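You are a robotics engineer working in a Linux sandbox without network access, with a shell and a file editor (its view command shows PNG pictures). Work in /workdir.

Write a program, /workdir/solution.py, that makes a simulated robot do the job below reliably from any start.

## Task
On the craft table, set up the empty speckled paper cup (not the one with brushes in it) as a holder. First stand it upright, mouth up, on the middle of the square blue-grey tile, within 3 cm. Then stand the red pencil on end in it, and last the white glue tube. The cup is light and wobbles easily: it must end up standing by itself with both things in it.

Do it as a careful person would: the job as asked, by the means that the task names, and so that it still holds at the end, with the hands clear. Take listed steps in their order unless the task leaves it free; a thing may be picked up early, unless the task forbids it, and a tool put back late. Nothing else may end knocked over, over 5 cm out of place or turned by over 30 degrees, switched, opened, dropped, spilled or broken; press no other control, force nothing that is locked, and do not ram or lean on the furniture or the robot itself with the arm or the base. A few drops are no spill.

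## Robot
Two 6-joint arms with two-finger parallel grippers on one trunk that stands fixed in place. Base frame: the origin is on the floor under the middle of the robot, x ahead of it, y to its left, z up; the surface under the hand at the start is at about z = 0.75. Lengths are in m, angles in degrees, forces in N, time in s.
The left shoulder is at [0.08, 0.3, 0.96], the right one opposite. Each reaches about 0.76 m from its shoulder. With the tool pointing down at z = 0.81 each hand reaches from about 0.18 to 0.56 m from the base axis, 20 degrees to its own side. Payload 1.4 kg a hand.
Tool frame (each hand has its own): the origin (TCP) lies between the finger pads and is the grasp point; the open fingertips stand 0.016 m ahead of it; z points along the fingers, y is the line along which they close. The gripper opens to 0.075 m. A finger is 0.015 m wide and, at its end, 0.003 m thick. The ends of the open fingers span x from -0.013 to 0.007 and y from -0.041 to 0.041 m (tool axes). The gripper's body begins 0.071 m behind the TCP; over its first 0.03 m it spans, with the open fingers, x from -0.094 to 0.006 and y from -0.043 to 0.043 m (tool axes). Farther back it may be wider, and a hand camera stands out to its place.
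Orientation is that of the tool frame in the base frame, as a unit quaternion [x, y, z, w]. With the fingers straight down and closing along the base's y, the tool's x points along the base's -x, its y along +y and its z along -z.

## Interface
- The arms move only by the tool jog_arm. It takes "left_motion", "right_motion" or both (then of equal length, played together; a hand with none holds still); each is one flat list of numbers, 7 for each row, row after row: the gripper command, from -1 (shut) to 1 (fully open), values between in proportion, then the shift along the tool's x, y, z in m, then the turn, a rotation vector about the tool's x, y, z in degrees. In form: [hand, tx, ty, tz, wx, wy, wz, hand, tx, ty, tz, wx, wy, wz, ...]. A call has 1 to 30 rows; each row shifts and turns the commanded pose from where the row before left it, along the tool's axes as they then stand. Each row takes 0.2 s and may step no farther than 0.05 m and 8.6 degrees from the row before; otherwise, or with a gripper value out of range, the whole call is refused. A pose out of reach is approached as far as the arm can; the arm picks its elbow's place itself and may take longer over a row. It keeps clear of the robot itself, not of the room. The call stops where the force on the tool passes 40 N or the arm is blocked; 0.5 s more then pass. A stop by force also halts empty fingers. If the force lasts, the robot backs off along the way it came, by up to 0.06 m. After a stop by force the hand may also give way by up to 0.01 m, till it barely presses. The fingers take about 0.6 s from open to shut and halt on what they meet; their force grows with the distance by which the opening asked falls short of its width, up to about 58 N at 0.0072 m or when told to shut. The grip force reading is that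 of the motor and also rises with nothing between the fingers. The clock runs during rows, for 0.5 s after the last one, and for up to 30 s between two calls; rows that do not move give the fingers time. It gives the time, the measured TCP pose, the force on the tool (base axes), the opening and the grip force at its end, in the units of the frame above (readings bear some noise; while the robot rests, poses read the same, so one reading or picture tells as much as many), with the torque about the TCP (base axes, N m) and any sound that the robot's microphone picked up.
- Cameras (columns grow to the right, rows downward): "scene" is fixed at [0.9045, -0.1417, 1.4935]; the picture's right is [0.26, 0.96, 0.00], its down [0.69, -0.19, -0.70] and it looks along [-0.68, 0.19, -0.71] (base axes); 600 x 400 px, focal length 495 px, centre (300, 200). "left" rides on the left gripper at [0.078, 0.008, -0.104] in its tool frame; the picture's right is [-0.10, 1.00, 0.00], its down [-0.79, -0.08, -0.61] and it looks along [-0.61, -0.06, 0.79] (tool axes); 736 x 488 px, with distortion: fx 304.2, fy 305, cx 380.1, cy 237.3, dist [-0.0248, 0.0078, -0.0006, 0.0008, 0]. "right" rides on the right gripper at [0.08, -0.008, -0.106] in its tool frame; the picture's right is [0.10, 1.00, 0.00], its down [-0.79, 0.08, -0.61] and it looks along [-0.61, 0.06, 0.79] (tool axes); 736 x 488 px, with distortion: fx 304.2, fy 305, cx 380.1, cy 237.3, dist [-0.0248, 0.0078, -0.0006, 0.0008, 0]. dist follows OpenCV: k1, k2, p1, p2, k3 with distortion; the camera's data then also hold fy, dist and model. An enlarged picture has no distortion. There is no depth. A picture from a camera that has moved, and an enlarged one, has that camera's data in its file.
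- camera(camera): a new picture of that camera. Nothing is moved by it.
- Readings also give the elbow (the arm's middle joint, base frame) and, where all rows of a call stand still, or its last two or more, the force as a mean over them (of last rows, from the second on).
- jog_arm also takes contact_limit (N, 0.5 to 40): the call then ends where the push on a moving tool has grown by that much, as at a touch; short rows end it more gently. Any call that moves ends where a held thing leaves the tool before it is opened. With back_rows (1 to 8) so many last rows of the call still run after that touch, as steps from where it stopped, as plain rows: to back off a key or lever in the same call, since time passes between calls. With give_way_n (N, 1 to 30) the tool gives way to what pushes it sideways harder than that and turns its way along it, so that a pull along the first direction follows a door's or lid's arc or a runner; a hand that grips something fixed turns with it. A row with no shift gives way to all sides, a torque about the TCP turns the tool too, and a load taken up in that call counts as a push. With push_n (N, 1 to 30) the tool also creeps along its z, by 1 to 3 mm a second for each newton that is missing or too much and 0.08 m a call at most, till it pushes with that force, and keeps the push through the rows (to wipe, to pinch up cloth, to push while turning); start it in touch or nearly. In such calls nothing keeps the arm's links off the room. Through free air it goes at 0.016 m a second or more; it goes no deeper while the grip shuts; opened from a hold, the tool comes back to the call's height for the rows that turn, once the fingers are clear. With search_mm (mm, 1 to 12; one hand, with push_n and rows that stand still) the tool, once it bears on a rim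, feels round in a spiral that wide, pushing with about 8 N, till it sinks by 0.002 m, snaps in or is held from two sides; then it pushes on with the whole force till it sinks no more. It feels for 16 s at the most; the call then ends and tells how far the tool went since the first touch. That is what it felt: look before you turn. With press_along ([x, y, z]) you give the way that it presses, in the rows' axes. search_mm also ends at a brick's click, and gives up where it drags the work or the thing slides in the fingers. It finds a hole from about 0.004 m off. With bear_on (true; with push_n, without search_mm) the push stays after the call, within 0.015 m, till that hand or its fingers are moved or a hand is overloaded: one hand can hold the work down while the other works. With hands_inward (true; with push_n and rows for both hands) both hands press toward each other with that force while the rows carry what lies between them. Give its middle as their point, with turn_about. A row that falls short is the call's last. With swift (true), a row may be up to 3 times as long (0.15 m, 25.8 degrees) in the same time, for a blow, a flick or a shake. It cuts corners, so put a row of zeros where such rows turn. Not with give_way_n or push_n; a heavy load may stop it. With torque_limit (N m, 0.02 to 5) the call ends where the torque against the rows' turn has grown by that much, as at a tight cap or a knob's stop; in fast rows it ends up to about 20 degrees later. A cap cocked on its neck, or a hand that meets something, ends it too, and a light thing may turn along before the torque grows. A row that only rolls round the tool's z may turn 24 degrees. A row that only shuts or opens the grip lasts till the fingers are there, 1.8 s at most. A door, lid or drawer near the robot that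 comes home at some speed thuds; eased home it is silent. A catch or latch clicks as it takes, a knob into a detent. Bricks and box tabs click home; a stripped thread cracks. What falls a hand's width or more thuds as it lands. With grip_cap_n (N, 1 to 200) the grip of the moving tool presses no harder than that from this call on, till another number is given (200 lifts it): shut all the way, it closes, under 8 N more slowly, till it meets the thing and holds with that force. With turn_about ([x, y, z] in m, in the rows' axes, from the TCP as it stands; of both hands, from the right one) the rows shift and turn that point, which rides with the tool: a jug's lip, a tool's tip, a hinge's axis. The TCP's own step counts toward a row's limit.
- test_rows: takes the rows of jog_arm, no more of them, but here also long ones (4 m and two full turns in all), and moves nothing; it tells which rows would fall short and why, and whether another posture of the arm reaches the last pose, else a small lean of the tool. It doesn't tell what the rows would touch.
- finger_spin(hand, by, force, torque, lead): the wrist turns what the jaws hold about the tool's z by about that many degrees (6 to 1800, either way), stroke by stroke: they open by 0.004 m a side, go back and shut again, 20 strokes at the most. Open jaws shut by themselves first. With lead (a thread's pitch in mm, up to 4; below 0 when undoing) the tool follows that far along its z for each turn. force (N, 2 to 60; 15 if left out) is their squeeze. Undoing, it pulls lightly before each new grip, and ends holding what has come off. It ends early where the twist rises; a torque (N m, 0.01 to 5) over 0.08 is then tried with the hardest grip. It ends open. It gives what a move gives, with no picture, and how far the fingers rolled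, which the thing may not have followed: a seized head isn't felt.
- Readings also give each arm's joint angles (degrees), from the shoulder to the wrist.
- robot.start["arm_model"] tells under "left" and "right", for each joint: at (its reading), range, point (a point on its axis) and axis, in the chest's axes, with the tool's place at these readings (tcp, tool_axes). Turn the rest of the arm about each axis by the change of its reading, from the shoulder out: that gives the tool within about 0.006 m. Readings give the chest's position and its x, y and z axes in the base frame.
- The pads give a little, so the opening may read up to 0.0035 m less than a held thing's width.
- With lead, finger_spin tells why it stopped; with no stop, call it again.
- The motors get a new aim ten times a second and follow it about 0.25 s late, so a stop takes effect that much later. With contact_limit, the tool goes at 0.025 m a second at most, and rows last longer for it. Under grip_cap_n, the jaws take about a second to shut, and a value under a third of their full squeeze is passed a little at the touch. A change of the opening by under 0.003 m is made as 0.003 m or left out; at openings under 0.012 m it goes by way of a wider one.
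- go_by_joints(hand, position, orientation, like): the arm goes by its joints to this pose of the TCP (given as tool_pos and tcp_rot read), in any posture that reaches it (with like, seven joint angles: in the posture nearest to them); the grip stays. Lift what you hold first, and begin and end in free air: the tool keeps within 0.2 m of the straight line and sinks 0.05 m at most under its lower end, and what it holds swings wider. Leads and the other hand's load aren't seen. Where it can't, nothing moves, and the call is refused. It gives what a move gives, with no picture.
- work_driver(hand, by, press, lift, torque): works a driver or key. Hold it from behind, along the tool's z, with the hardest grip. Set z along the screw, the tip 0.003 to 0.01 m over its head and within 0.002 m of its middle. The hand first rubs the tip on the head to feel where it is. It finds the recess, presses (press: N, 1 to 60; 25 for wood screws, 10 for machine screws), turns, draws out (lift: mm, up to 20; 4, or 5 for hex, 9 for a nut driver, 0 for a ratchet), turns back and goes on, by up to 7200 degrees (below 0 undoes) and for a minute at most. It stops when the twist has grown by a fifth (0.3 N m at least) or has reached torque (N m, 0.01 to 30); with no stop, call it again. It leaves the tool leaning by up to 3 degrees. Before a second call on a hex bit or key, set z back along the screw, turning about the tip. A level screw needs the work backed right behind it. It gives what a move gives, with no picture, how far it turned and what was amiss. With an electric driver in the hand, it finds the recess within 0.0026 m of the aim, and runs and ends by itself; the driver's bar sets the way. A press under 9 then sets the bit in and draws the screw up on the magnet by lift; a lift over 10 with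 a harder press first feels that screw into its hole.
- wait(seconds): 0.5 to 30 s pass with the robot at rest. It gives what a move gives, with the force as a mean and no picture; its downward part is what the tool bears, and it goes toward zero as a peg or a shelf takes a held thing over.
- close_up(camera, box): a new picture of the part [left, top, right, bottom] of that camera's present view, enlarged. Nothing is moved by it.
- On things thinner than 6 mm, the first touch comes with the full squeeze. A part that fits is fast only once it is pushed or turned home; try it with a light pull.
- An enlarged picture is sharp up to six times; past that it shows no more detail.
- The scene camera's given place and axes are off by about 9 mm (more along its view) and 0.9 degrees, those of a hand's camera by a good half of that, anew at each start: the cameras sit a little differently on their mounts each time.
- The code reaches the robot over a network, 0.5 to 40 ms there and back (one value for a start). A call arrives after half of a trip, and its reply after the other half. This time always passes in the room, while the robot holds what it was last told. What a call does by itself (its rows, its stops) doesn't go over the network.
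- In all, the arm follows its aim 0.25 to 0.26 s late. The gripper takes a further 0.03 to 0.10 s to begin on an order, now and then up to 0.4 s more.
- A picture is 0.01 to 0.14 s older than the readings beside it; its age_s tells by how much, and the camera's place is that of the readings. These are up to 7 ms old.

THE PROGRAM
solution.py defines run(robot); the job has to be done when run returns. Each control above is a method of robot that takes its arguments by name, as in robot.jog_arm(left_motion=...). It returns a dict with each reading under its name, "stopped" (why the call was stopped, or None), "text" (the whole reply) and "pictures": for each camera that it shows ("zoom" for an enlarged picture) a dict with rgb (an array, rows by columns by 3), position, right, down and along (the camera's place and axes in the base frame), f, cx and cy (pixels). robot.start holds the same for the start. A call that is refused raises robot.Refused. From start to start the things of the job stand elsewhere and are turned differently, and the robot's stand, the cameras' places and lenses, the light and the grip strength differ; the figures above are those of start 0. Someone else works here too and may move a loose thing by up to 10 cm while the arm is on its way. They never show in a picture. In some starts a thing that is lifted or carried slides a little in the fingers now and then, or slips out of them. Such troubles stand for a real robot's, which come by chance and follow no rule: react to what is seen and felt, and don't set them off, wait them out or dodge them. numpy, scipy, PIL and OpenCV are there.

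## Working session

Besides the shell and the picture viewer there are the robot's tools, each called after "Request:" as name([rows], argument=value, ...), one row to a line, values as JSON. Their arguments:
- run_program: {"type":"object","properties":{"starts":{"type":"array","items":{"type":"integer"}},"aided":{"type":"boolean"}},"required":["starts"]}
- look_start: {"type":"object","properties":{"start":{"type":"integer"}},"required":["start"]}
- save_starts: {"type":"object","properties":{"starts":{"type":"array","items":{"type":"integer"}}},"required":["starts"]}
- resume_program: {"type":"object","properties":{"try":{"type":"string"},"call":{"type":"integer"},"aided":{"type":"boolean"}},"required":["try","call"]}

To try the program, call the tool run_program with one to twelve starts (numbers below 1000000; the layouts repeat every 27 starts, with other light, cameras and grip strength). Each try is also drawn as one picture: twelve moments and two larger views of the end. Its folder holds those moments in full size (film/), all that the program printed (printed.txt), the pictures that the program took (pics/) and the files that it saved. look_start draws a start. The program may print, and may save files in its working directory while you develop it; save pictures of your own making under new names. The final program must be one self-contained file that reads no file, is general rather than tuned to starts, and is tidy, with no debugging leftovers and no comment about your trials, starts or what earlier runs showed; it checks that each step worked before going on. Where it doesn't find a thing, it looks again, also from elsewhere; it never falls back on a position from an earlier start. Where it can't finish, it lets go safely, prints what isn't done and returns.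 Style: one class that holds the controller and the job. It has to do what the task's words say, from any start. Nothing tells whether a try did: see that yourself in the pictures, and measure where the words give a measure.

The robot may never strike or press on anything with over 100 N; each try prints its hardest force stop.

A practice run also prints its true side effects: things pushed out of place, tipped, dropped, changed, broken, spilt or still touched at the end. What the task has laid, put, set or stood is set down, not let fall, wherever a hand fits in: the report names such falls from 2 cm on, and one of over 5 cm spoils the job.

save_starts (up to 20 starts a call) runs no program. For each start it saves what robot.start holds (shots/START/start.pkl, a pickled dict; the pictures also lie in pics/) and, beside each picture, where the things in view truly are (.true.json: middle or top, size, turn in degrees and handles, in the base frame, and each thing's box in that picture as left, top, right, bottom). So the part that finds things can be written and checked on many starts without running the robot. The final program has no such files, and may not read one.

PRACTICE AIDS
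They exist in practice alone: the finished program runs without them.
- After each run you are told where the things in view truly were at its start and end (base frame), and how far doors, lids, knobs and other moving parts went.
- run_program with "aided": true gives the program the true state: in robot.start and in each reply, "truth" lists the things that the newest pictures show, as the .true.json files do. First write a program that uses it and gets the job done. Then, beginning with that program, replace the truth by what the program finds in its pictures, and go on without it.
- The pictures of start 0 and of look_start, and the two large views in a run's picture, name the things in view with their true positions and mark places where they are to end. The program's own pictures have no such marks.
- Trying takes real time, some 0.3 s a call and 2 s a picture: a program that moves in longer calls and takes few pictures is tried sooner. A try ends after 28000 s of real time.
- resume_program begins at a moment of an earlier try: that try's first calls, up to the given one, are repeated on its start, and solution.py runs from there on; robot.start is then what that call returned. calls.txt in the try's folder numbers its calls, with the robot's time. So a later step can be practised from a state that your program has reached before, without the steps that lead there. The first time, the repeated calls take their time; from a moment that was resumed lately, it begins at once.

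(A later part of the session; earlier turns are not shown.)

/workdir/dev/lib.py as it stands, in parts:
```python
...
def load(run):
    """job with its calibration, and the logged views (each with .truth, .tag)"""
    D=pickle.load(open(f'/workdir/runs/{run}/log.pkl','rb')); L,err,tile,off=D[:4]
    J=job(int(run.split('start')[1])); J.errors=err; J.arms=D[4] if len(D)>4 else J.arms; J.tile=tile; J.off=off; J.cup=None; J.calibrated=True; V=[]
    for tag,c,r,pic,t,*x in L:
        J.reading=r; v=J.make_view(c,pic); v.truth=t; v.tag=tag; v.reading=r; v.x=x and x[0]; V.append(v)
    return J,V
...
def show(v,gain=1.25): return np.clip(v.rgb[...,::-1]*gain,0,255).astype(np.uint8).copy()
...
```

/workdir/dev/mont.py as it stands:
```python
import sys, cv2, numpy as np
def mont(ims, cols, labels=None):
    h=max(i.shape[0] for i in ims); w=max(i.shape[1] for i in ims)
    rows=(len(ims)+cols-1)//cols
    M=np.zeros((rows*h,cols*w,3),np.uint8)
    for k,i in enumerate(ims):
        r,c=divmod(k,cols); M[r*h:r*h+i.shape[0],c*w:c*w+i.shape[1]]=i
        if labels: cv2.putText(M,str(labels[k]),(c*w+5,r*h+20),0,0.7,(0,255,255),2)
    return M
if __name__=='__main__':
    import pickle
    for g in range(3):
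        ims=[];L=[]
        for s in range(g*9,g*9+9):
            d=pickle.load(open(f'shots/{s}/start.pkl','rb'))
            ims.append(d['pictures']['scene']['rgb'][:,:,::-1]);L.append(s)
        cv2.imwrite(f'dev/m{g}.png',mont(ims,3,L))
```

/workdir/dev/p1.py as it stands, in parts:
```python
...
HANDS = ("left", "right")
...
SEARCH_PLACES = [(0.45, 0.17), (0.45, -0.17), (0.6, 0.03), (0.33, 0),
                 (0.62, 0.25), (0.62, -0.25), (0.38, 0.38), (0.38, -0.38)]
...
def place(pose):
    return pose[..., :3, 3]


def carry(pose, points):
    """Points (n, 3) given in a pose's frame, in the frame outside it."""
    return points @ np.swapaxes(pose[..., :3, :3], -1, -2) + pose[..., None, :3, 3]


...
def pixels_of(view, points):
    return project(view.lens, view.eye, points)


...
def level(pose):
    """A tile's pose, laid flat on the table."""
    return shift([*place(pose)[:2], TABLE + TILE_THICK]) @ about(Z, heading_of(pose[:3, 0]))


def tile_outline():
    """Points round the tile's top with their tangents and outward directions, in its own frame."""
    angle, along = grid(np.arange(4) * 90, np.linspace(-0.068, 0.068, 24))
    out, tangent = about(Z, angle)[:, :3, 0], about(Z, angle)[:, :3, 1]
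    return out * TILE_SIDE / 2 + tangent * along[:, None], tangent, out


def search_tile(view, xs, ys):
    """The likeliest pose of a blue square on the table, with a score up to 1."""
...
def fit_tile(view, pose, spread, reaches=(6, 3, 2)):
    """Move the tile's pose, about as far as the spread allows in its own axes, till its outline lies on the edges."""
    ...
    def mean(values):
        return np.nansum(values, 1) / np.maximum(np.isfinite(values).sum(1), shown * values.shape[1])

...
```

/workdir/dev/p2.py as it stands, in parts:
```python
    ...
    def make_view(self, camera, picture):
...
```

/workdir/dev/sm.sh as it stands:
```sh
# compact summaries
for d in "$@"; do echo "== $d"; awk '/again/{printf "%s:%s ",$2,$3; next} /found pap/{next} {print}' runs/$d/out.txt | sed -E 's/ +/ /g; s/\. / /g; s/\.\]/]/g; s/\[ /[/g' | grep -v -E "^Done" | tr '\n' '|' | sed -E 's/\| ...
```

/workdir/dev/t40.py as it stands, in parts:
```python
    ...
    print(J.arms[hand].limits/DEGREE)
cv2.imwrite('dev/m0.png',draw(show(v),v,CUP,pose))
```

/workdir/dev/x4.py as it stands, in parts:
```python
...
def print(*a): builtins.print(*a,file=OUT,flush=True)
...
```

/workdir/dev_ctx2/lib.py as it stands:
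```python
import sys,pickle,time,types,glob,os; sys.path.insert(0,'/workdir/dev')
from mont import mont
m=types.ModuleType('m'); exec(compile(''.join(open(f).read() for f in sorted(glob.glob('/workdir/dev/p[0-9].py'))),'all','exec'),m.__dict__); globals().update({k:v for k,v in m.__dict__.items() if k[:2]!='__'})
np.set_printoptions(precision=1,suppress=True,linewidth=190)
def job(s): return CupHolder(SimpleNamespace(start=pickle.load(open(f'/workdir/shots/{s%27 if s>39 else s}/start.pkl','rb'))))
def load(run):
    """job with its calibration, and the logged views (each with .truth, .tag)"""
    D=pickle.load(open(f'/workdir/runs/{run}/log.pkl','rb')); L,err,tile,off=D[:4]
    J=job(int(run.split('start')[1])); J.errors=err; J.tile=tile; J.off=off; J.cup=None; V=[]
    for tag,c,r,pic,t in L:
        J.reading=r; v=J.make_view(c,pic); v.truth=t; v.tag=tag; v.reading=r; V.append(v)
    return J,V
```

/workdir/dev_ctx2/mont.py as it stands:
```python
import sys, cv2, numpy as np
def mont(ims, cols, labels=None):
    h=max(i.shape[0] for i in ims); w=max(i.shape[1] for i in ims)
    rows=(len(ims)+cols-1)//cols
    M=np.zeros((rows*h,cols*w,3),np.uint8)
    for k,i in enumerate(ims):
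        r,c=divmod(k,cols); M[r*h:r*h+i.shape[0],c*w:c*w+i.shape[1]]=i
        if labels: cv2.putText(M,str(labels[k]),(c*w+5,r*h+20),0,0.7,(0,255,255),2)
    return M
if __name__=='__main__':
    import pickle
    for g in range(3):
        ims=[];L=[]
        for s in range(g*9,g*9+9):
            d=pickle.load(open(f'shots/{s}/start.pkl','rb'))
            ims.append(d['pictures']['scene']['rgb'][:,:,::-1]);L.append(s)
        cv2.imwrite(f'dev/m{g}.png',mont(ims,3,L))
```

Request:
run_program(starts=[216,217,218,219,220,221,222,223,224,225,229,235])

```text
start 216: the program ran to its end; ended at 600 s after 237 calls; force stops 0; side effects: none; picture: runs/023_start216/film.png
truly, at the start (base frame, m): paper cup middle [0.552, 0.018, 0.806], turned -90.0 degrees; work tile top [0.305, 0.085, 0.756], turned 94.0 degrees; pencil middle [0.509, 0.137, 0.754], turned 155.0 degrees; glue tube middle [0.391, -0.147, 0.756], turned -86.0 degrees; clay cat charm middle [0.41, -0.29, 0.757], turned -90.0 degrees; unpainted heart middle [0.384, 0.3, 0.754], turned -80.0 degrees; yellow swivel ring middle [0.405, -0.267, 0.752], turned to -0.0 degrees (shut -100.0, open 100.0); unpainted heart middle [0.399, 0.366, 0.754], turned -125.0 degrees; mobile phone middle [0.327, -0.349, 0.755], turned -83.0 degrees; bear key charm middle [0.396, -0.217, 0.754], turned -90.0 degrees; phone side button middle [0.362, -0.384, 0.755], slid to -0.0 (shut 0.0, open 0.001); unpainted bear middle [0.321, 0.26, 0.754], turned -75.0 degrees; unpainted bear middle [0.301, 0.33, 0.754], turned -110.0 degrees; case snap tab middle [0.52, -0.202, 0.817], turned to -0.0 degrees (shut 0.0, open 25.0); findings case middle [0.516, -0.289, 0.758], turned -15.0 degrees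; jump ring middle [0.523, -0.309, 0.752], turned -30.0 degrees
truly, at the end (base frame, m): paper cup middle [0.308, 0.088, 0.812], turned -97.0 degrees; pencil middle [0.313, 0.114, 0.845], turned 85.0 degrees; glue tube middle [0.315, 0.089, 0.811], turned -33.0 degrees; clay cat charm middle [0.41, -0.29, 0.757], turned -90.0 degrees; unpainted heart middle [0.384, 0.3, 0.754], turned -80.0 degrees; yellow swivel ring middle [0.405, -0.267, 0.752], turned to -0.0 degrees (shut -100.0, open 100.0); unpainted bear middle [0.321, 0.26, 0.754], turned -75.0 degrees; mobile phone middle [0.327, -0.349, 0.755], turned -83.0 degrees; bear key charm middle [0.396, -0.217, 0.754], turned -90.0 degrees; unpainted heart middle [0.399, 0.366, 0.754], turned -125.0 degrees; unpainted bear middle [0.301, 0.33, 0.754], turned -110.0 degrees; case snap tab middle [0.52, -0.202, 0.817], turned to -0.0 degrees (shut 0.0, open 25.0); phone side button middle [0.362, -0.384, 0.755], slid to -0.0 (shut 0.0, open 0.001); glue cap middle [0.329, 0.109, 0.856], turned -33.0 degrees; case lid middle [0.533, -0.226, 0.786], turned to 136.2 degrees (shut 0.0, open 136.0); clay star bead middle [0.412, -0.166, 0.754], turned -91.0 degrees
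truly, parts that move: yellow swivel ring turns from -100 (shut) to 100 (open) degrees: -0 at the start, -0 to -0 on the way, -0 at the end; phone side button slides from 0 (shut) to 1 (open) mm: -0 at the start, -0 to -0 on the way, -0 at the end; case snap tab turns from 0 (shut) to 25 (open) degrees: -0 at the start, -0 to -0 on the way, -0 at the end; blue clasp gate turns from 0 (shut) to 28 (open) degrees: -0 at the start, -0 to -0 on the way, -0 at the end; blue swivel ring turns from 0 (shut) to 360 (open) degrees: -0 at the start, -0 to -0 on the way, -0 at the end; case lid turns from 0 (shut) to 136 (open) degrees: 136.2 at the start, 136.2 to 136.2 on the way, 136.2 at the end; box flap turns from 178 (shut) to 0 (open) degrees: -0 at the start, -0 to -0 on the way, -0 at the end; pliers handle turns from 0 (shut) to 34 (open) degrees: -0 at the start, -0 to -0 on the way, -0 at the end

start 217: the program ran to its end; ended at 491 s after 205 calls; force stops 0; side effects: none; picture: runs/023_start217/film.png
truly, at the start (base frame, m): paper cup middle [0.602, 0.018, 0.806], turned -90.0 degrees; work tile top [0.42, 0.0, 0.756], turned -90.0 degrees; pencil middle [0.391, 0.195, 0.754], turned -174.0 degrees; glue tube middle [0.441, -0.147, 0.756], turned -86.0 degrees; mobile phone middle [0.377, -0.349, 0.755], turned -83.0 degrees; clay cat charm middle [0.46, -0.29, 0.757], turned -90.0 degrees; unpainted heart middle [0.434, 0.3, 0.754], turned -80.0 degrees; unpainted bear middle [0.371, 0.26, 0.754], turned -75.0 degrees; unpainted bear middle [0.351, 0.33, 0.754], turned -110.0 degrees; yellow swivel ring middle [0.455, -0.267, 0.752], turned to -0.0 degrees (shut -100.0, open 100.0); phone side button middle [0.412, -0.384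, 0.755], slid to -0.0 (shut 0.0, open 0.001); unpainted heart middle [0.449, 0.366, 0.754], turned -125.0 degrees; bear key charm middle [0.446, -0.217, 0.754], turned -90.0 degrees; acrylic clay roller middle [0.41, 0.443, 0.762], turned -87.0 degrees; clay star bead middle [0.462, -0.166, 0.754], turned -91.0 degrees; case snap tab middle [0.57, -0.202, 0.817], turned to -0.0 degrees (shut 0.0, open 25.0)
truly, at the end (base frame, m): paper cup middle [0.424, -0.003, 0.812], turned -93.0 degrees; work tile top [0.42, 0.0, 0.756], turned -90.0 degrees; pencil middle [0.446, -0.018, 0.845], turned 145.0 degrees; glue tube middle [0.426, 0.001, 0.811], turned -61.0 degrees; mobile phone middle [0.377, -0.349, 0.755], turned -83.0 degrees; unpainted bear middle [0.351, 0.33, 0.754], turned -110.0 degrees; unpainted bear middle [0.371, 0.26, 0.754], turned -75.0 degrees; clay cat charm middle [0.46, -0.29, 0.757], turned -90.0 degrees; unpainted heart middle [0.434, 0.3, 0.754], turned -80.0 degrees; yellow swivel ring middle [0.455, -0.267, 0.752], turned to -0.0 degrees (shut -100.0, open 100.0); phone side button middle [0.412, -0.384, 0.755], slid to -0.0 (shut 0.0, open 0.001); bear key charm middle [0.446, -0.217, 0.754], turned -90.0 degrees; unpainted heart middle [0.449, 0.366, 0.754], turned -125.0 degrees; acrylic clay roller middle [0.41, 0.443, 0.762], turned -87.0 degrees; clay star bead middle [0.462, -0.166, 0.754], turned -91.0 degrees; case snap tab middle [0.57, -0.202, 0.817], turned to -0.0 degrees (shut 0.0, open 25.0)
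truly, parts that move: yellow swivel ring turns from -100 (shut) to 100 (open) degrees: -0 at the start, -0 to -0 on the way, -0 at the end; phone side button slides from 0 (shut) to 1 (open) mm: -0 at the start, -0 to -0 on the way, -0 at the end; case snap tab turns from 0 (shut) to 25 (open) degrees: -0 at the start, -0 to -0 on the way, -0 at the end; blue clasp gate turns from 0 (shut) to 28 (open) degrees: -0 at the start, -0 to -0 on the way, -0 at the end; blue swivel ring turns from 0 (shut) to 360 (open) degrees: -0 at the start, -0 to -0 on the way, -0 at the end; case lid turns from 0 (shut) to 136 (open) degrees: 136.2 at the start, 136.2 to 136.2 on the way, 136.2 at the end; box flap turns from 178 (shut) to 0 (open) degrees: -0 at the start, -0 to -0 on the way, -0 at the end; pliers handle turns from 0 (shut) to 34 (open) degrees: -0 at the start, -0 to -0 on the way, -0 at the end

start 218: the simulator could not run this start; take another

start 219: the program ran to its end; ended at 563 s after 239 calls; force stops 0; side effects: none; picture: runs/023_start219/film.png
truly, at the start (base frame, m): paper cup middle [0.602, 0.018, 0.806], turned -90.0 degrees; work tile top [0.351, -0.002, 0.756], turned 3.0 degrees; pencil middle [0.543, 0.159, 0.754], turned -159.0 degrees; glue tube middle [0.441, -0.147, 0.756], turned -86.0 degrees; mobile phone middle [0.377, -0.349, 0.755], turned -83.0 degrees; unpainted heart middle [0.434, 0.3, 0.754], turned -80.0 degrees; unpainted bear middle [0.371, 0.26, 0.754], turned -75.0 degrees; clay cat charm middle [0.46, -0.29, 0.757], turned -90.0 degrees; unpainted bear middle [0.351, 0.33, 0.754], turned -110.0 degrees; yellow swivel ring middle [0.455, -0.267, 0.752], turned to -0.0 degrees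 (shut -100.0, open 100.0); unpainted heart middle [0.449, 0.366, 0.754], turned -125.0 degrees; bear key charm middle [0.446, -0.217, 0.754], turned -90.0 degrees; acrylic clay roller middle [0.41, 0.443, 0.762], turned -87.0 degrees; clay star bead middle [0.462, -0.166, 0.754], turned -91.0 degrees; case snap tab middle [0.57, -0.202, 0.817], turned to -0.0 degrees (shut 0.0, open 25.0); findings case middle [0.566, -0.289, 0.758], turned -15.0 degrees
truly, at the end (base frame, m): paper cup middle [0.354, -0.004, 0.812], turned -109.0 degrees; pencil middle [0.364, -0.029, 0.845], turned -61.0 degrees; glue tube middle [0.359, 0.001, 0.811], turned -82.0 degrees; unpainted bear middle [0.371, 0.26, 0.754], turned -75.0 degrees; mobile phone middle [0.377, -0.349, 0.755], turned -83.0 degrees; unpainted bear middle [0.351, 0.33, 0.754], turned -110.0 degrees; unpainted heart middle [0.434, 0.3, 0.754], turned -80.0 degrees; clay cat charm middle [0.46, -0.29, 0.757], turned -90.0 degrees; yellow swivel ring middle [0.455, -0.267, 0.752], turned to -0.0 degrees (shut -100.0, open 100.0); bear key charm middle [0.446, -0.217, 0.754], turned -90.0 degrees; unpainted heart middle [0.449, 0.366, 0.754], turned -125.0 degrees; acrylic clay roller middle [0.41, 0.443, 0.762], turned -87.0 degrees; clay star bead middle [0.462, -0.166, 0.754], turned -91.0 degrees; case snap tab middle [0.57, -0.202, 0.817], turned to -0.0 degrees (shut 0.0, open 25.0); findings case middle [0.566, -0.289, 0.758], turned -15.0 degrees; case lid middle [0.583, -0.226, 0.786], turned to 136.2 degrees (shut 0.0, open 136.0)
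truly, parts that move: yellow swivel ring turns from -100 (shut) to 100 (open) degrees: -0 at the start, -0 to -0 on the way, -0 at the end; case snap tab turns from 0 (shut) to 25 (open) degrees: -0 at the start, -0 to -0 on the way, -0 at the end; blue clasp gate turns from 0 (shut) to 28 (open) degrees: -0 at the start, -0 to -0 on the way, -0 at the end; blue swivel ring turns from 0 (shut) to 360 (open) degrees: -0 at the start, -0 to -0 on the way, -0 at the end; case lid turns from 0 (shut) to 136 (open) degrees: 136.2 at the start, 136.2 to 136.2 on the way, 136.2 at the end; box flap turns from 178 (shut) to 0 (open) degrees: -0 at the start, -0 to -0 on the way, -0 at the end; pliers handle turns from 0 (shut) to 34 (open) degrees: -0 at the start, -0 to -0 on the way, -0 at the end; pink swivel ring turns from 0 (shut) to 360 (open) degrees: -0 at the start, -0 to -0 on the way, -0 at the end

start 220: the simulator could not run this start; take another

start 221: the simulator could not run this start; take another

start 222: the program ran to its end; ended at 556 s after 229 calls; force stops 0; side effects: none; picture: runs/023_start222/film.png
truly, at the start (base frame, m): paper cup middle [0.552, 0.068, 0.806], turned -90.0 degrees; work tile top [0.318, 0.023, 0.756], turned -95.0 degrees; pencil middle [0.43, 0.171, 0.754], turned -25.0 degrees; glue tube middle [0.391, -0.097, 0.756], turned -86.0 degrees; phone side button middle [0.362, -0.334, 0.755], slid to -0.0 (shut 0.0, open 0.001); unpainted heart middle [0.384, 0.35, 0.754], turned -80.0 degrees; clay cat charm middle [0.41, -0.24, 0.757], turned -90.0 degrees; mobile phone middle [0.327, -0.299, 0.755], turned -83.0 degrees; unpainted bear middle [0.321, 0.31, 0.754], turned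 -75.0 degrees; yellow swivel ring middle [0.405, -0.217, 0.752], turned to -0.0 degrees (shut -100.0, open 100.0); unpainted heart middle [0.399, 0.416, 0.754], turned -125.0 degrees; unpainted bear middle [0.301, 0.38, 0.754], turned -110.0 degrees; findings case middle [0.516, -0.239, 0.758], turned -15.0 degrees; jump ring middle [0.523, -0.259, 0.752], turned -30.0 degrees; bear key charm middle [0.396, -0.167, 0.754], turned -90.0 degrees; jump ring middle [0.528, -0.242, 0.752], turned -90.0 degrees
truly, at the end (base frame, m): paper cup middle [0.323, 0.024, 0.812], turned -111.0 degrees; pencil middle [0.346, 0.01, 0.845], turned -38.0 degrees; glue tube middle [0.326, 0.025, 0.811], turned -73.0 degrees; phone side button middle [0.362, -0.334, 0.755], slid to -0.0 (shut 0.0, open 0.001); clay cat charm middle [0.41, -0.24, 0.757], turned -90.0 degrees; unpainted heart middle [0.384, 0.35, 0.754], turned -80.0 degrees; unpainted bear middle [0.321, 0.31, 0.754], turned -75.0 degrees; mobile phone middle [0.327, -0.299, 0.755], turned -83.0 degrees; yellow swivel ring middle [0.405, -0.217, 0.752], turned to -0.0 degrees (shut -100.0, open 100.0); unpainted bear middle [0.301, 0.38, 0.754], turned -110.0 degrees; unpainted heart middle [0.399, 0.416, 0.754], turned -125.0 degrees; bear key charm middle [0.396, -0.167, 0.754], turned -90.0 degrees; case snap tab middle [0.52, -0.152, 0.817], turned to -0.0 degrees (shut 0.0, open 25.0); findings case middle [0.516, -0.239, 0.758], turned -15.0 degrees; case lid middle [0.533, -0.176, 0.786], turned to 136.2 degrees (shut 0.0, open 136.0); jump ring middle [0.537, -0.261, 0.752], turned -10.0 degrees
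truly, parts that move: phone side button slides from 0 (shut) to 1 (open) mm: -0 at the start, -0 to -0 on the way, -0 at the end; yellow swivel ring turns from -100 (shut) to 100 (open) degrees: -0 at the start, -0 to -0 on the way, -0 at the end; blue clasp gate turns from 0 (shut) to 28 (open) degrees: -0 at the start, -0 to -0 on the way, -0 at the end; blue swivel ring turns from 0 (shut) to 360 (open) degrees: -0 at the start, -0 to -0 on the way, -0 at the end; case snap tab turns from 0 (shut) to 25 (open) degrees: -0 at the start, -0 to -0 on the way, -0 at the end; case lid turns from 0 (shut) to 136 (open) degrees: 136.2 at the start, 136.2 to 136.2 on the way, 136.2 at the end; box flap turns from 178 (shut) to 0 (open) degrees: -0 at the start, -0 to -0 on the way, -0 at the end; pliers handle turns from 0 (shut) to 34 (open) degrees: -0 at the start, -0 to -0 on the way, -0 at the end

start 223: the program ran to its end; ended at 530 s after 223 calls; force stops 0; side effects: none; picture: runs/023_start223/film.png
truly, at the start (base frame, m): paper cup middle [0.652, -0.032, 0.806], turned -90.0 degrees; work tile top [0.427, -0.044, 0.756], turned 87.0 degrees; pencil middle [0.433, 0.15, 0.754], turned 2.0 degrees; glue tube middle [0.491, -0.197, 0.756], turned -86.0 degrees; unpainted bear middle [0.401, 0.28, 0.754], turned -110.0 degrees; unpainted bear middle [0.421, 0.21, 0.754], turned -75.0 degrees; acrylic clay roller middle [0.46, 0.393, 0.762], turned -87.0 degrees; mobile phone middle [0.427, -0.399, 0.755], turned -83.0 degrees; bear key charm middle [0.496, -0.267, 0.754], turned -90.0 degrees; unpainted heart middle [0.484, 0.25, 0.754], turned -80.0 degrees; unpainted heart middle [0.499, 0.316, 0.754], turned -125.0 degrees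; yellow swivel ring middle [0.505, -0.317, 0.752], turned to -0.0 degrees (shut -100.0, open 100.0); clay cat charm middle [0.51, -0.34, 0.757], turned -90.0 degrees; clay star bead middle [0.512, -0.216, 0.754], turned -91.0 degrees; glue cap middle [0.542, -0.194, 0.759], turned -86.0 degrees; star key clasp middle [0.511, -0.152, 0.752], turned -90.0 degrees
truly, at the end (base frame, m): paper cup middle [0.434, -0.049, 0.812], turned -100.0 degrees; work tile top [0.427, -0.044, 0.756], turned 87.0 degrees; pencil middle [0.453, -0.068, 0.845], turned -40.0 degrees; glue tube middle [0.437, -0.046, 0.811], turned -69.0 degrees; unpainted bear middle [0.401, 0.28, 0.754], turned -110.0 degrees; unpainted bear middle [0.421, 0.21, 0.754], turned -75.0 degrees; acrylic clay roller middle [0.46, 0.393, 0.762], turned -87.0 degrees; mobile phone middle [0.427, -0.399, 0.755], turned -83.0 degrees; bear key charm middle [0.496, -0.267, 0.754], turned -90.0 degrees; unpainted heart middle [0.484, 0.25, 0.754], turned -80.0 degrees; unpainted heart middle [0.499, 0.316, 0.754], turned -125.0 degrees; yellow swivel ring middle [0.505, -0.317, 0.752], turned to -0.0 degrees (shut -100.0, open 100.0); clay cat charm middle [0.51, -0.34, 0.757], turned -90.0 degrees; clay star bead middle [0.512, -0.216, 0.754], turned -91.0 degrees; star key clasp middle [0.511, -0.152, 0.752], turned -90.0 degrees; case snap tab middle [0.62, -0.252, 0.817], turned to -0.0 degrees (shut 0.0, open 25.0)
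truly, parts that move: yellow swivel ring turns from -100 (shut) to 100 (open) degrees: -0 at the start, -0 to -0 on the way, -0 at the end; blue swivel ring turns from 0 (shut) to 360 (open) degrees: -0 at the start, -0 to -0 on the way, -0 at the end; blue clasp gate turns from 0 (shut) to 28 (open) degrees: -0 at the start, -0 to -0 on the way, -0 at the end; pliers handle turns from 0 (shut) to 34 (open) degrees: -0 at the start, -0 to -0 on the way, -0 at the end; case snap tab turns from 0 (shut) to 25 (open) degrees: -0 at the start, -0 to -0 on the way, -0 at the end; case lid turns from 0 (shut) to 136 (open) degrees: 136.2 at the start, 136.2 to 136.2 on the way, 136.2 at the end; box flap turns from 178 (shut) to 0 (open) degrees: -0 at the start, -0 to -0 on the way, -0 at the end; box spine turns from 90 (shut) to 0 (open) degrees: 0 at the start, 0 to 0 on the way, 0 at the end

start 224: the simulator could not run this start; take another

start 225: the program ran to its end; ended at 592 s after 234 calls; force stops 0; side effects: none; picture: runs/023_start225/film.png
truly, at the start (base frame, m): paper cup middle [0.602, 0.018, 0.806], turned -90.0 degrees; work tile top [0.37, 0.042, 0.756], turned 175.0 degrees; pencil middle [0.57, 0.206, 0.754], turned -161.0 degrees; glue tube middle [0.441, -0.147, 0.756], turned -86.0 degrees; unpainted heart middle [0.434, 0.3, 0.754], turned -80.0 degrees; mobile phone middle [0.377, -0.349, 0.755], turned -83.0 degrees; unpainted bear middle [0.371, 0.26, 0.754], turned -75.0 degrees; unpainted bear middle [0.351, 0.33, 0.754], turned -110.0 degrees; clay cat charm middle [0.46, -0.29, 0.757], turned -90.0 degrees; yellow swivel ring middle [0.455, -0.267, 0.752], turned to -0.0 degrees (shut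 -100.0, open 100.0); unpainted heart middle [0.449, 0.366, 0.754], turned -125.0 degrees; bear key charm middle [0.446, -0.217, 0.754], turned -90.0 degrees; acrylic clay roller middle [0.41, 0.443, 0.762], turned -87.0 degrees; clay star bead middle [0.462, -0.166, 0.754], turned -91.0 degrees; case snap tab middle [0.57, -0.202, 0.817], turned to -0.0 degrees (shut 0.0, open 25.0); findings case middle [0.566, -0.289, 0.758], turned -15.0 degrees
truly, at the end (base frame, m): paper cup middle [0.372, 0.042, 0.812], turned -100.0 degrees; pencil middle [0.392, 0.025, 0.844], turned -47.0 degrees; glue tube middle [0.375, 0.044, 0.811], turned -52.0 degrees; mobile phone middle [0.377, -0.349, 0.755], turned -83.0 degrees; clay cat charm middle [0.46, -0.29, 0.757], turned -90.0 degrees; unpainted bear middle [0.371, 0.26, 0.754], turned -75.0 degrees; unpainted bear middle [0.351, 0.33, 0.754], turned -110.0 degrees; unpainted heart middle [0.434, 0.3, 0.754], turned -80.0 degrees; yellow swivel ring middle [0.455, -0.267, 0.752], turned to -0.0 degrees (shut -100.0, open 100.0); bear key charm middle [0.446, -0.217, 0.754], turned -90.0 degrees; unpainted heart middle [0.449, 0.366, 0.754], turned -125.0 degrees; acrylic clay roller middle [0.41, 0.443, 0.762], turned -87.0 degrees; clay star bead middle [0.462, -0.166, 0.754], turned -91.0 degrees; case snap tab middle [0.57, -0.202, 0.817], turned to -0.0 degrees (shut 0.0, open 25.0); glue cap middle [0.394, 0.06, 0.854], turned -52.0 degrees; findings case middle [0.566, -0.289, 0.758], turned -15.0 degrees
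truly, parts that move: yellow swivel ring turns from -100 (shut) to 100 (open) degrees: -0 at the start, -0 to -0 on the way, -0 at the end; case snap tab turns from 0 (shut) to 25 (open) degrees: -0 at the start, -0 to -0 on the way, -0 at the end; blue clasp gate turns from 0 (shut) to 28 (open) degrees: -0 at the start, -0 to -0 on the way, -0 at the end; blue swivel ring turns from 0 (shut) to 360 (open) degrees: -0 at the start, -0 to -0 on the way, -0 at the end; case lid turns from 0 (shut) to 136 (open) degrees: 136.2 at the start, 136.2 to 136.2 on the way, 136.2 at the end; box flap turns from 178 (shut) to 0 (open) degrees: -0 at the start, -0 to -0 on the way, -0 at the end; pliers handle turns from 0 (shut) to 34 (open) degrees: -0 at the start, -0 to -0 on the way, -0 at the end; pink swivel ring turns from 0 (shut) to 360 (open) degrees: -0 at the start, -0 to -0 on the way, -0 at the end

start 229: the simulator could not run this start; take another

start 235: the program ran to its end; ended at 835 s after 341 calls; force stops 0; side effects: none; picture: runs/023_start235/film.png
truly, at the start (base frame, m): paper cup middle [0.652, 0.018, 0.806], turned -90.0 degrees; work tile top [0.47, 0.0, 0.756], turned -90.0 degrees; pencil middle [0.559, 0.249, 0.754], turned -89.0 degrees; glue tube middle [0.491, -0.147, 0.756], turned -86.0 degrees; unpainted bear middle [0.401, 0.33, 0.754], turned -110.0 degrees; unpainted bear middle [0.421, 0.26, 0.754], turned -75.0 degrees; mobile phone middle [0.427, -0.349, 0.755], turned -83.0 degrees; unpainted heart middle [0.484, 0.3, 0.754], turned -80.0 degrees; clay cat charm middle [0.51, -0.29, 0.757], turned -90.0 degrees; yellow swivel ring middle [0.505, -0.267, 0.752], turned to -0.0 degrees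 (shut -100.0, open 100.0); unpainted heart middle [0.499, 0.366, 0.754], turned -125.0 degrees; bear key charm middle [0.496, -0.217, 0.754], turned -90.0 degrees; acrylic clay roller middle [0.46, 0.443, 0.762], turned -87.0 degrees; clay star bead middle [0.512, -0.166, 0.754], turned -91.0 degrees; glue cap middle [0.542, -0.144, 0.759], turned -86.0 degrees; star key clasp middle [0.45, -0.499, 0.752], turned -90.0 degrees
truly, at the end (base frame, m): paper cup middle [0.477, 0.0, 0.812], turned -93.0 degrees; work tile top [0.47, 0.0, 0.756], turned -90.0 degrees; pencil middle [0.503, -0.007, 0.845], turned -9.0 degrees; glue tube middle [0.481, 0.009, 0.813], turned -56.0 degrees; unpainted bear middle [0.401, 0.33, 0.754], turned -110.0 degrees; unpainted bear middle [0.421, 0.26, 0.754], turned -75.0 degrees; mobile phone middle [0.427, -0.349, 0.755], turned -83.0 degrees; unpainted heart middle [0.484, 0.3, 0.754], turned -80.0 degrees; clay cat charm middle [0.51, -0.29, 0.757], turned -90.0 degrees; yellow swivel ring middle [0.505, -0.267, 0.752], turned to -0.0 degrees (shut -100.0, open 100.0); bear key charm middle [0.496, -0.217, 0.754], turned -90.0 degrees; unpainted heart middle [0.499, 0.366, 0.754], turned -125.0 degrees; acrylic clay roller middle [0.46, 0.443, 0.762], turned -87.0 degrees; clay star bead middle [0.512, -0.166, 0.754], turned -91.0 degrees; case snap tab middle [0.62, -0.202, 0.817], turned to -0.0 degrees (shut 0.0, open 25.0); star key clasp middle [0.45, -0.499, 0.752], turned -90.0 degrees
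truly, parts that move: yellow swivel ring turns from -100 (shut) to 100 (open) degrees: -0 at the start, -0 to -0 on the way, -0 at the end; blue clasp gate turns from 0 (shut) to 28 (open) degrees: -0 at the start, -0 to -0 on the way, -0 at the end; blue swivel ring turns from 0 (shut) to 360 (open) degrees: -0 at the start, -0 to -0 on the way, -0 at the end; chain link turns from -100 (shut) to 100 (open) degrees: 1.1 at the start, 1.1 to 1.1 on the way, 1.1 at the end; chain link turns from -100 (shut) to 100 (open) degrees: -0 at the start, -0 to -0 on the way, -0 at the end; chain link turns from -100 (shut) to 100 (open) degrees: -0.1 at the start, -0.1 to -0.1 on the way, -0.1 at the end; chain link turns from -100 (shut) to 100 (open) degrees: -0.1 at the start, -0.1 to -0.1 on the way, -0.1 at the end; case snap tab turns from 0 (shut) to 25 (open) degrees: -0 at the start, -0 to -0 on the way, -0 at the end
```

```bash
cd /workdir; ls runs | grep 023; bash dev/sm.sh $(ls runs | grep 023)
```

```text
023_start216
023_start217
023_start218
023_start219
023_start220
023_start221
023_start222
023_start223
023_start224
023_start225
023_start229
023_start235
== 023_start216
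cal 0.63 [0 0 0]| plan l 0.5 [0 38 108] [77 -7 -64]|pap:0.49 pap:0.54 took 0.0058 | low| 18 grip 0.61 [-2 2 1 0 -2 -1 -0] 
23 found pen 0.91 [505 145 754] | plan l 5.9 [-11 0 69] [100 0 0] [525 185 754] -114.0|pen:0.89 Trouble: the pencil is no longer where it was.
30 found pen 0.90 [507 60 754] | plan r 14.1 [-11 1 137] [99 -12 7]|pen:0.90 pen:0.89 took 0.0061 | 35 grip 0.92 [-0 -1 0 -0 -1 0 -0] |pap:0.49 entry [2 2 0 -0 79 0] 0.0 | 39 in pen 0.89 cup [3 3 -0]
43 found glu 0.55 [389 -152 756] | plan r 11.3 [-11 0 45] [97 0 26] [329 -152 756] 54.0|glu:0.64 glu:0.62 took 0.0203 | low
47 found glu 0.54 [332 -156 756] | plan r 1.6 [-10 0 92] [93 0 -37]|glu:0.64 glu:0.65 took 0.0162 | 52 grip 0.47 [1 -1 -1 -1 -1 1 -2] |pap:0.41 entry [-9 -16 4 3 47 -2] 1.3 | 56 in pen 0.78 glu 0.62 cup [3 3 -0]| |
== 023_start217
cal 0.48 [0 0 0]| plan l 0.0 [0 38 108] [77 -7 -64]|pap:0.51 pap:0.61 took 0.0057 | low| 21 grip 0.55 [-2 1 2 -1 -4 -1 -1] 
26 found pen 0.92 [387 198 754] | plan l 0.0 [-11 0 128] [98 0 -21]|pen:0.95 pen:0.94 took 0.006 | 31 grip 0.85 [0 1 1 0 1 0 1] |pap:0.58 entry [2 -1 -0 0 65 -0] 0.0 | 35 in pen 0.83 cup [2 -2 -0]
37 found glu 0.55 [444 -150 756] | plan r 16.1 [-11 0 45] [97 0 26] [384 -150 756] -7.0|glu:0.62 glu:0.59 took 0.0201 | low
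41 found glu 0.57 [386 -153 756] | plan r 7.1 [-10 0 91] [96 0 -28]|glu:0.69 glu:0.71 took 0.0162 | 46 grip 0.39 [-0 -3 1 -1 -1 1 -5] |pap:0.51 entry [-15 -3 7 -5 52 -0] 1.9 | 50 in pen 0.73 glu 0.63 cup [3 -3 -0]| |
== 023_start218
cal 0.52 [0 0 0]| plan l 0.4 [0 38 108] [77 -7 -64]|pap:0.57 pap:0.64 took 0.0054 | HIGH| 18 grip 0.57 [0 0 0 -0 -0 -0 1] 
23 found pen 0.92 [386 131 754] | plan l 1.5 [-11 -0 44] [98 0 21]|pen:0.92 Trouble: the pencil is no longer where it was.
30 found pen 0.93 [463 159 754] | plan l 2.0 [-11 -0 45] [100 0 7]|pen:0.92 pen:0.92 took 0.0061 | 35 grip 0.86 [-0 3 3 -0 -0 1 -1] |pap:0.64 entry [2 -2 0 -1 72 0] 0.0 | 39 in pen 0.85 cup [4 -9 -0]|
== 023_start219
cal 0.49 [0 0 0]| plan l 0.3 [0 38 108] [77 -7 -64]|pap:0.50 pap:0.61 took 0.0054 | HIGH| 19 grip 0.55 [-2 1 1 -0 -2 -0 1] 
24 found pen 0.90 [537 162 754] | plan l 4.9 [-11 0 84] [97 0 26] [537 162 754] 50.0|pen:0.92 pen:0.86 took 0.0058 | low
28 found pen 0.90 [539 166 754] | plan l 0.8 [-11 -0 44] [98 0 21]|pen:0.93 pen:0.93 took 0.0058 | 33 grip 0.78 [-0 -0 3 -0 0 2 -1] |pap:0.61 entry [1 -2 0 -0 64 0] 0.0 | 37 in pen 0.83 cup [4 -1 -0]
40 found glu 0.54 [444 -152 756] | plan r 14.2 [-11 0 45] [97 0 26] [384 -192 756] 53.0|glu:0.63 glu:0.62 took 0.0194 | low
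44 found glu 0.59 [386 -193 756] | plan r 4.9 [-10 0 92] [93 0 -37]|glu:0.68 glu:0.69 took 0.0162 | 49 grip 0.49 [0 -1 1 0 1 0 -2] |pap:0.49 entry [-17 -3 9 -24 49 0] 3.6 | 53 in pen 0.82 glu 0.66 cup [4 -1 -0]| |
== 023_start220
cal 0.64 [0 0 0]| plan l 0.0 [0 38 108] [77 -7 -64]|pap:0.54 pap:0.62 took 0.0061 | low| 19 grip 0.53 [1 0 -1 1 -1 -1 2] 
24 found pen 0.91 [484 298 754] | plan l 3.1 [-11 0 137] [100 0 7]|pen:0.91 pen:0.91 took 0.0058 | 29 grip 0.77 [0 0 1 -0 1 0 5] |pap:0.61 entry [3 -2 0 0 81 -0] 0.0 | 33 in pen 0.84 cup [4 -0 -0]|
== 023_start221
cal 0.86 [0 0 0]| plan l 0.3 [0 38 108] [77 -7 -64]|pap:0.51 pap:0.58 took 0.0062 | low| 18 grip 0.65 [-1 1 0 -0 -4 -1 -1] 
23 found pen 0.90 [552 254 754] | plan l 5.6 [-11 -1 127] [99 12 -7]|pen:0.95 pen:0.94 took 0.0059 | 28 grip 0.78 [0 -1 2 -0 -2 3 -1] |pap:0.65 entry [1 -2 -0 -0 70 -0] 0.0 |
== 023_start222
cal 0.67 [0 0 0]| plan l 0.0 [0 38 108] [77 -7 -64]|pap:0.54 pap:0.54 took 0.0062 | HIGH| 20 grip 0.45 [0 2 0 3 -2 -1 -1] 
25 found pen 0.91 [433 172 754] | plan l 3.2 [-11 -0 45] [100 0 7]|pen:0.92 pen:0.91 took 0.0062 | 30 grip 0.85 [-0 1 4 -0 1 1 -4] |pap:0.69 entry [2 -2 -0 1 73 0] 0.0 | 34 in pen 0.86 cup [5 1 -0]
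39 found glu 0.55 [393 -100 756] | plan r 17.3 [-11 -2 45] [95 17 26] [333 -100 756] 3.0|glu:0.64 glu:0.63 took 0.0191 | low
43 found glu 0.57 [338 -101 756] | plan r 8.1 [-10 0 92] [93 0 -37]|glu:0.65 glu:0.69 took 0.0164 | 48 grip 0.42 [-0 -3 1 -2 -2 1 -14] | 50 grip 0.44 [1 -0 -3 -0 4 -0 -7] | 52 grip 0.42 [-0 0 -1 -0 -3 -1 -5] |pap:0.55 entry [-15 -9 -4 -16 47 -1] 1.8 | 56 in pen 0.66 glu 0.69 cup [5 1 -0]| |
== 023_start223
cal 0.55 [0 0 0]| plan l 1.1 [0 38 108] [85 -6 -53]|pap:0.47 pap:0.60 pap:0.59 took 0.009 | low| 19 grip 0.54 [-0 3 -1 1 -1 -1 1] 
24 found pen 0.92 [440 153 754] | plan l 1.3 [-11 0 127] [100 0 -7]|pen:0.92 pen:0.91 took 0.0059 | 29 grip 0.84 [-0 1 3 0 -0 1 3] |pap:0.61 entry [2 -2 -0 -1 72 -0] 0.0 | 33 in pen 0.86 cup [7 -5 -0]
37 found glu 0.56 [494 -201 756] | plan r 19.7 [-11 2 45] [95 -17 26] [434 -241 756] 43.0|glu:0.67 glu:0.63 took 0.0191 | low
41 found glu 0.62 [437 -239 756] | plan r 8.0 [-10 0 91] [96 0 -28]|glu:0.70 glu:0.72 took 0.016 | 46 grip 0.49 [-0 -3 -0 -1 -2 1 1] |pap:0.51 entry [-16 -4 6 -7 52 0] 1.0 | 50 in pen 0.77 glu 0.69 cup [7 -5 -0]| |
== 023_start224
cal 0.89 [0 0 0]| plan l 0.2 [0 38 108] [77 -7 -64]|pap:0.55 pap:0.64 took 0.0056 | low| 19 grip 0.58 [-1 1 1 -0 -2 -0 1] 
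24 found pen 0.91 [538 174 754] | plan l 5.4 [-11 0 84] [97 0 26] [558 194 754] 57.0|pen:0.87 pen:0.87 took 0.0059 | low
28 found pen 0.89 [557 198 754] | plan l 0.9 [-11 0 140] [98 0 -21]|pen:0.92 pen:0.91 took 0.0059 | 33 grip 0.73 [-1 -1 5 -0 -0 2 1] |pap:0.65 entry [2 -2 -0 0 63 0] 0.0 | 37 in pen 0.85 cup [-2 -2 -0]|
== 023_start225
cal 0.43 [0 0 0]| plan l 0.1 [0 38 108] [77 -7 -64]|pap:0.52 pap:0.63 took 0.0055 | low| 19 grip 0.63 [0 2 -1 1 -2 -1 -1] 
24 found pen 0.93 [568 209 754] | plan l 5.5 [-11 -0 88] [97 -0 -26] [548 209 754] -122.0|pen:0.92 pen:0.90 took 0.006 | low
28 found pen 0.93 [546 215 754] | plan l 0.8 [-11 -0 44] [98 0 21]|pen:0.91 pen:0.92 took 0.006 | 33 grip 0.88 [0 -1 0 0 1 -0 2] |pap:0.59 entry [2 -1 -0 -2 65 0] 0.0 | 37 in pen 0.85 cup [2 0 -0]
40 found glu 0.57 [444 -150 756] | plan r 12.5 [-11 0 45] [97 0 26] [384 -190 756] 73.0|glu:0.65 glu:0.63 took 0.0199 | low
44 found glu 0.53 [387 -191 756] | plan r 2.6 [-10 0 92] [93 0 -37]|glu:0.60 glu:0.63 took 0.0163 | 49 grip 0.47 [0 1 1 1 1 -0 1] |pap:0.49 entry [-14 -11 8 -3 47 1] 1.8 | 53 in pen 0.74 glu 0.67 cup [2 1 -0]| |
== 023_start229
cal 0.73 [0 0 0]| plan l 0.0 [0 38 108] [77 -7 -64]|pap:0.57 pap:0.65 took 0.0061 | low| 19 grip 0.55 [0 3 -1 1 -2 -0 -1] 
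24 found pen 0.92 [456 131 754] | plan l 1.8 [-11 -0 45] [100 0 7]|pen:0.92 pen:0.92 took 0.0058 | 29 grip 0.81 [-0 1 -0 0 -1 1 -1] |pap:0.65 entry [2 -2 0 -1 73 0] 0.0 | 33 in pen 0.83 cup [7 -3 -0]|
== 023_start235
Trouble: the right hand did not see the tile well enough.|cal 0.5 [0 0 0]| plan l 0.0 [0 38 108] [77 -7 -64]|pap:0.60 pap:0.59 took 0.0062 | low| 23 grip 0.47 [1 1 -1 2 -2 -1 1] 
28 found pen 0.90 [556 250 754] | plan l 2.6 [-10 -1 128] [97 12 -21]|pen:0.91 pen:0.91 took 0.006 | 33 grip 0.80 [1 3 -3 -0 0 2 4] |pap:0.72 entry [2 -1 0 -0 64 -1] 0.0 | 37 in pen 0.84 cup [7 -2 -0]
39 found glu 0.55 [498 -149 756] | plan r 16.0 [-11 0 45] [97 0 26] [438 -149 756] -7.0|glu:0.65 glu:0.59 took 0.0198 | low
Trouble: the right arm did not get where it was sent (stopped in row 6 (right hand): the held thing left the tool; the commanded pose is now the measured one).| 45 in pen 0.85 glu 0.25 cup [7 -2 -0]
47 found glu 0.57 [469 -146 756] | plan r 15.5 [-11 0 59] [100 0 0] [429 -186 756] 32.0|glu:0.69 glu:0.69 took 0.019 | low
51 found glu 0.61 [433 -184 756] | plan r 8.4 [-10 0 91] [96 0 -28]|glu:0.73 glu:0.74 took 0.0162 | 56 grip 0.38 [0 -1 0 1 -31 0 -12] 
Trouble: the right arm cannot reach the pose it needs.| 60 in pen 0.85 glu 0.25 cup [6 -2 -0]
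62 found glu 0.61 [464 -175 756] | plan r 16.3 [-11 0 48] [100 0 0] [404 -155 756] -81.0|glu:0.65 glu:0.66 took 0.0196 | low
66 found glu 0.57 [405 -152 756] | plan r 7.3 [-11 0 90] [98 0 -17]|glu:0.70 glu:0.76 took 0.016 | 71 grip 0.33 [-1 5 1 -1 1 -0 -4] |pap:0.59 entry [-15 -7 10 -3 57 1] 2.2 | 75 in pen 0.83 glu 0.62 cup [6 1 -0]| |
```

```bash
cd /workdir; for s in 218 220 221 224 229; do echo == $s; ls -la --time-style=full-iso runs/023_start$s | awk '{print $5,$7,$9}' | tr '\n' ';'; echo; tail -n 3 runs/023_start$s/trace.txt; cat runs/023_start$s/printed.txt 2>/dev/null | tail -5; done; for s in 216 217 219 222 223 225 235; do stat -c '%y %n' runs/023_start$s/out.txt; done; free -g; nproc; df -h /workdir | tail -1; du -sh runs
```

```text
== 218
  ;4096 02:21:54.807183207 .;4096 02:22:23.163184243 ..;12288 02:26:51.383194047 .link;786 02:38:13.607218981 out.txt;4096 02:26:51.124598593 pics;0 02:21:54.087183181 printed.txt;75410 02:21:53.636668355 solution.py;7469 02:26:50.227194004 trace.txt;
144 38 stock 313.6 l 15 [381 297 940] 0.0141 [2.5, -1.3, 1.5]     
145 38 stock 318.1 r 19 [ 338  -54 1013] 0.0139 [-1.9, -2.3, -1.0]     
146 38 wait 319.1 [ 0.   0.   0.1 -0.1  0.   0. ] [0. 0. 0. 0. 0. 0.] [2.8, 0.0, 0.7]
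== 220
  ;4096 02:22:08.379183703 .;4096 02:22:23.163184243 ..;12288 02:26:50.051986867 .link;597 02:26:36.667193509 out.txt;4096 02:26:50.051413907 pics;0 02:22:07.890162085 printed.txt;75410 02:22:07.414644633 solution.py;7118 02:26:49.287193970 trace.txt;
133 32 wait 275.2 [0. 0. 0. 0. 0. 0.] [0. 0. 0. 0. 0. 0.] [-0.6, 0.0, 1.3]
135 33 find 281.5 r 11 [ 372 -104  961] 0.0139 [4.2, 3.2, 0.1]     
136 33 wait 282.5 [0. 0. 0. 0. 0. 0.] [0. 0. 0. 0. 0. 0.] [-0.7, -0.4, 0.4]
== 221
  ;4096 02:22:22.647723255 .;4096 02:22:23.163184243 ..;12288 02:27:06.571194602 .link;558 02:26:55.247194188 out.txt;4096 02:27:04.983194544 pics;0 02:22:22.112680227 printed.txt;75410 02:22:21.655463054 solution.py;6580 02:27:03.399194486 trace.txt;
124 31 stock 265.4 l 15 [375 299 940] 0.0138 [3.8, -1.0, 1.3]     
125 31 stock 269.8 r 19 [ 345  -41 1013] 0.0135 [-1.9, -2.9, -2.5]     
126 31 wait 270.9 [-0.1  0.   0.   0.   0.   0. ] [0. 0. 0. 0. 0. 0.] [3.3, -0.9, 0.9]
== 224
  ;4096 02:21:55.243183223 .;4096 02:22:23.163184243 ..;12288 02:26:45.000397488 .link;775 02:26:50.855194027 out.txt;4096 02:26:44.999965228 pics;0 02:21:54.421681278 printed.txt;75410 02:21:53.960674205 solution.py;8299 02:26:44.179193783 trace.txt;
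154 36 stock 323.4 l 17 [381 307 938] 0.0137 [2.7, 0.1, 0.7]     
155 36 stock 328.1 r 20 [ 360  -18 1014] 0.0144 [-2.8, -4.6, -3.7]     
156 36 wait 329.1 [0. 0. 0. 0. 0. 0.] [0. 0. 0. 0. 0. 0.] [3.1, -0.7, 0.4]
== 229
  ;4096 02:22:23.751184265 .;4096 02:22:23.163184243 ..;12288 02:26:58.627194311 .link;597 02:26:39.263193604 out.txt;4096 02:26:58.615326846 pics;0 02:22:22.967023406 printed.txt;75410 02:22:22.453131907 solution.py;7009 02:26:57.879194284 trace.txt;
131 32 wait 267.4 [0. 0. 0. 0. 0. 0.] [0. 0. 0. 0. 0. 0.] [2.9, -0.4, 1.2]
133 33 find 274.0 r 10 [ 419 -200  959] 0.0144 [4.0, 1.5, 1.4]     
134 33 wait 275.0 [0. 0. 0. 0. 0. 0.] [ 0.   0.   0.   0.   0.1 -0.1] [2.3, -0.9, -0.2]
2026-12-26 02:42:29.227228324 +0000 runs/023_start216/out.txt
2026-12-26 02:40:50.359224711 +0000 runs/023_start217/out.txt
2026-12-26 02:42:04.107227406 +0000 runs/023_start219/out.txt
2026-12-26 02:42:33.435228478 +0000 runs/023_start222/out.txt
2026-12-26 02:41:59.523227238 +0000 runs/023_start223/out.txt
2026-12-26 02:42:26.555228226 +0000 runs/023_start225/out.txt
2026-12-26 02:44:21.987232445 +0000 runs/023_start235/out.txt
               total        used        free      shared  buff/cache   available
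Mem:               3           0           3           0           0           3
Swap:              0           0           0
2
/dev/vda        252G  8.5G   73G  11% /
4.7G	runs
```

```bash
cd /workdir; cp -r dev dev_ctx5; cat dev/ed.py; cat > dev/t42.py <<'E'
from lib import *
J,V=load('023_start235')
J.errors={k:0*v for k,v in J.errors.items()}; J.calibrated=False
D=pickle.load(open('/workdir/runs/023_start235/log.pkl','rb'))[0]
ims=[]
J.tile=None
for i,(tag,c,r,pic,*_) in enumerate(D[:10]):
    J.reading=r; v=J.make_view(c,pic)
    near=np.mean(SEARCH_PLACES,0) if c=='scene' else place(J.tile); reach=.3 if c=='scene' else .08
    ticks=np.arange(-reach-.1,reach+.1,.003)
    pose,score=search_tile(v,near[0]+ticks,near[1]+ticks)
    fit=fit_tile(v,pose,np.repeat([0.02,0.1],3),(14,10,6,3,2) if c in HANDS else (6,3,2))
    print(i,c,round(score,2),place(pose)*1e3,fit.hits,round(fit.share,2))
    if c=='scene': J.tile=level(fit.pose)
    elif i<5:
        im=show(v)
        for q in pixels_of(v,carry(fit.pose,tile_outline()[0])): cv2.circle(im,q.round().astype(int),1,(0,255,0),-1)
        ims.append(cv2.resize(im,None,fx=.6,fy=.6,interpolation=cv2.INTER_AREA))
cv2.imwrite('dev/m0.png',np.vstack([np.hstack(ims[:2]),np.hstack(ims[2:4])]))
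E
python dev/t42.py; grep -n -B6 -A3 "left the tool" runs/023_start235/trace.txt | cut -c1-150
```

```text
def sub(f,a,b,n=1):
    f='/workdir/dev/'+f; s=open(f).read(); assert s.count(a)>=1,(f,a); assert n==0 or s.count(a)==n,(f,a,s.count(a)); open(f,'w').write(s.replace(a,b))
0 scene 0.84 [486.8   2.8 756. ] 89 0.93
1 right 0.47 [494.1  37.  756. ] 95 0.99
2 right 0.53 [506.1  19.  756. ] 45 0.56
3 right 0.52 [485.1  34.  756. ] 82 1.0
4 right 0.44 [506.1  85.  756. ] 50 0.52
5 scene 0.83 [486.8   2.8 756. ] 88 0.92
6 right 0.46 [493.4  37.2 756. ] 93 0.97
7 right 0.54 [505.4  22.2 756. ] 71 0.96
8 right 0.55 [484.4  34.2 756. ] 84 1.0
9 right 0.44 [508.4  88.2 756. ] 49 0.51
121-162 41 pre 359.0 r 3 [ 477 -150  781] 0.034 [0.4, -0.3, 2.1]     
122-163 41 pre 360.9 r 4 [ 478 -149  769] 0.034 [-2.0, 0.0, 3.2]     
123-164 41 pre 362.8 r 5 [ 478 -149  769] 0.0338 [-3.0, -1.1, 5.5]     
124-165 41 pre 365.0 r 3 [ 479 -148  768] 0.0198 [-2.8, -1.5, 3.9]     
125-166 41 pre 367.1 r 5 [ 470 -152  776] 0.0198 [-0.7, 0.2, -2.9]     
126-167 41 pre 368.9 r 4 [ 479 -149  797] 0.0198 [0.6, -0.3, -2.2]     
127:168 41 held 373.6 r 6 [ 431 -144  799] 0.0 [0.3, -0.7, -0.1]    stopped in row 6 (right hand): the held thing left the tool; the commanded pose is
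128-169 41 held 375.3 r 3 [ 431 -144  799] 0.034 [1.0, -0.8, -0.8]     
129-170 41 held 380.3 r 17 [ 386 -302  944] 0.034 [-0.5, 2.1, -3.3]     
130-172 42 find 386.8 l 16 [ 423   45 1011] 0.014 [-5.9, 5.4, -3.7]     
```

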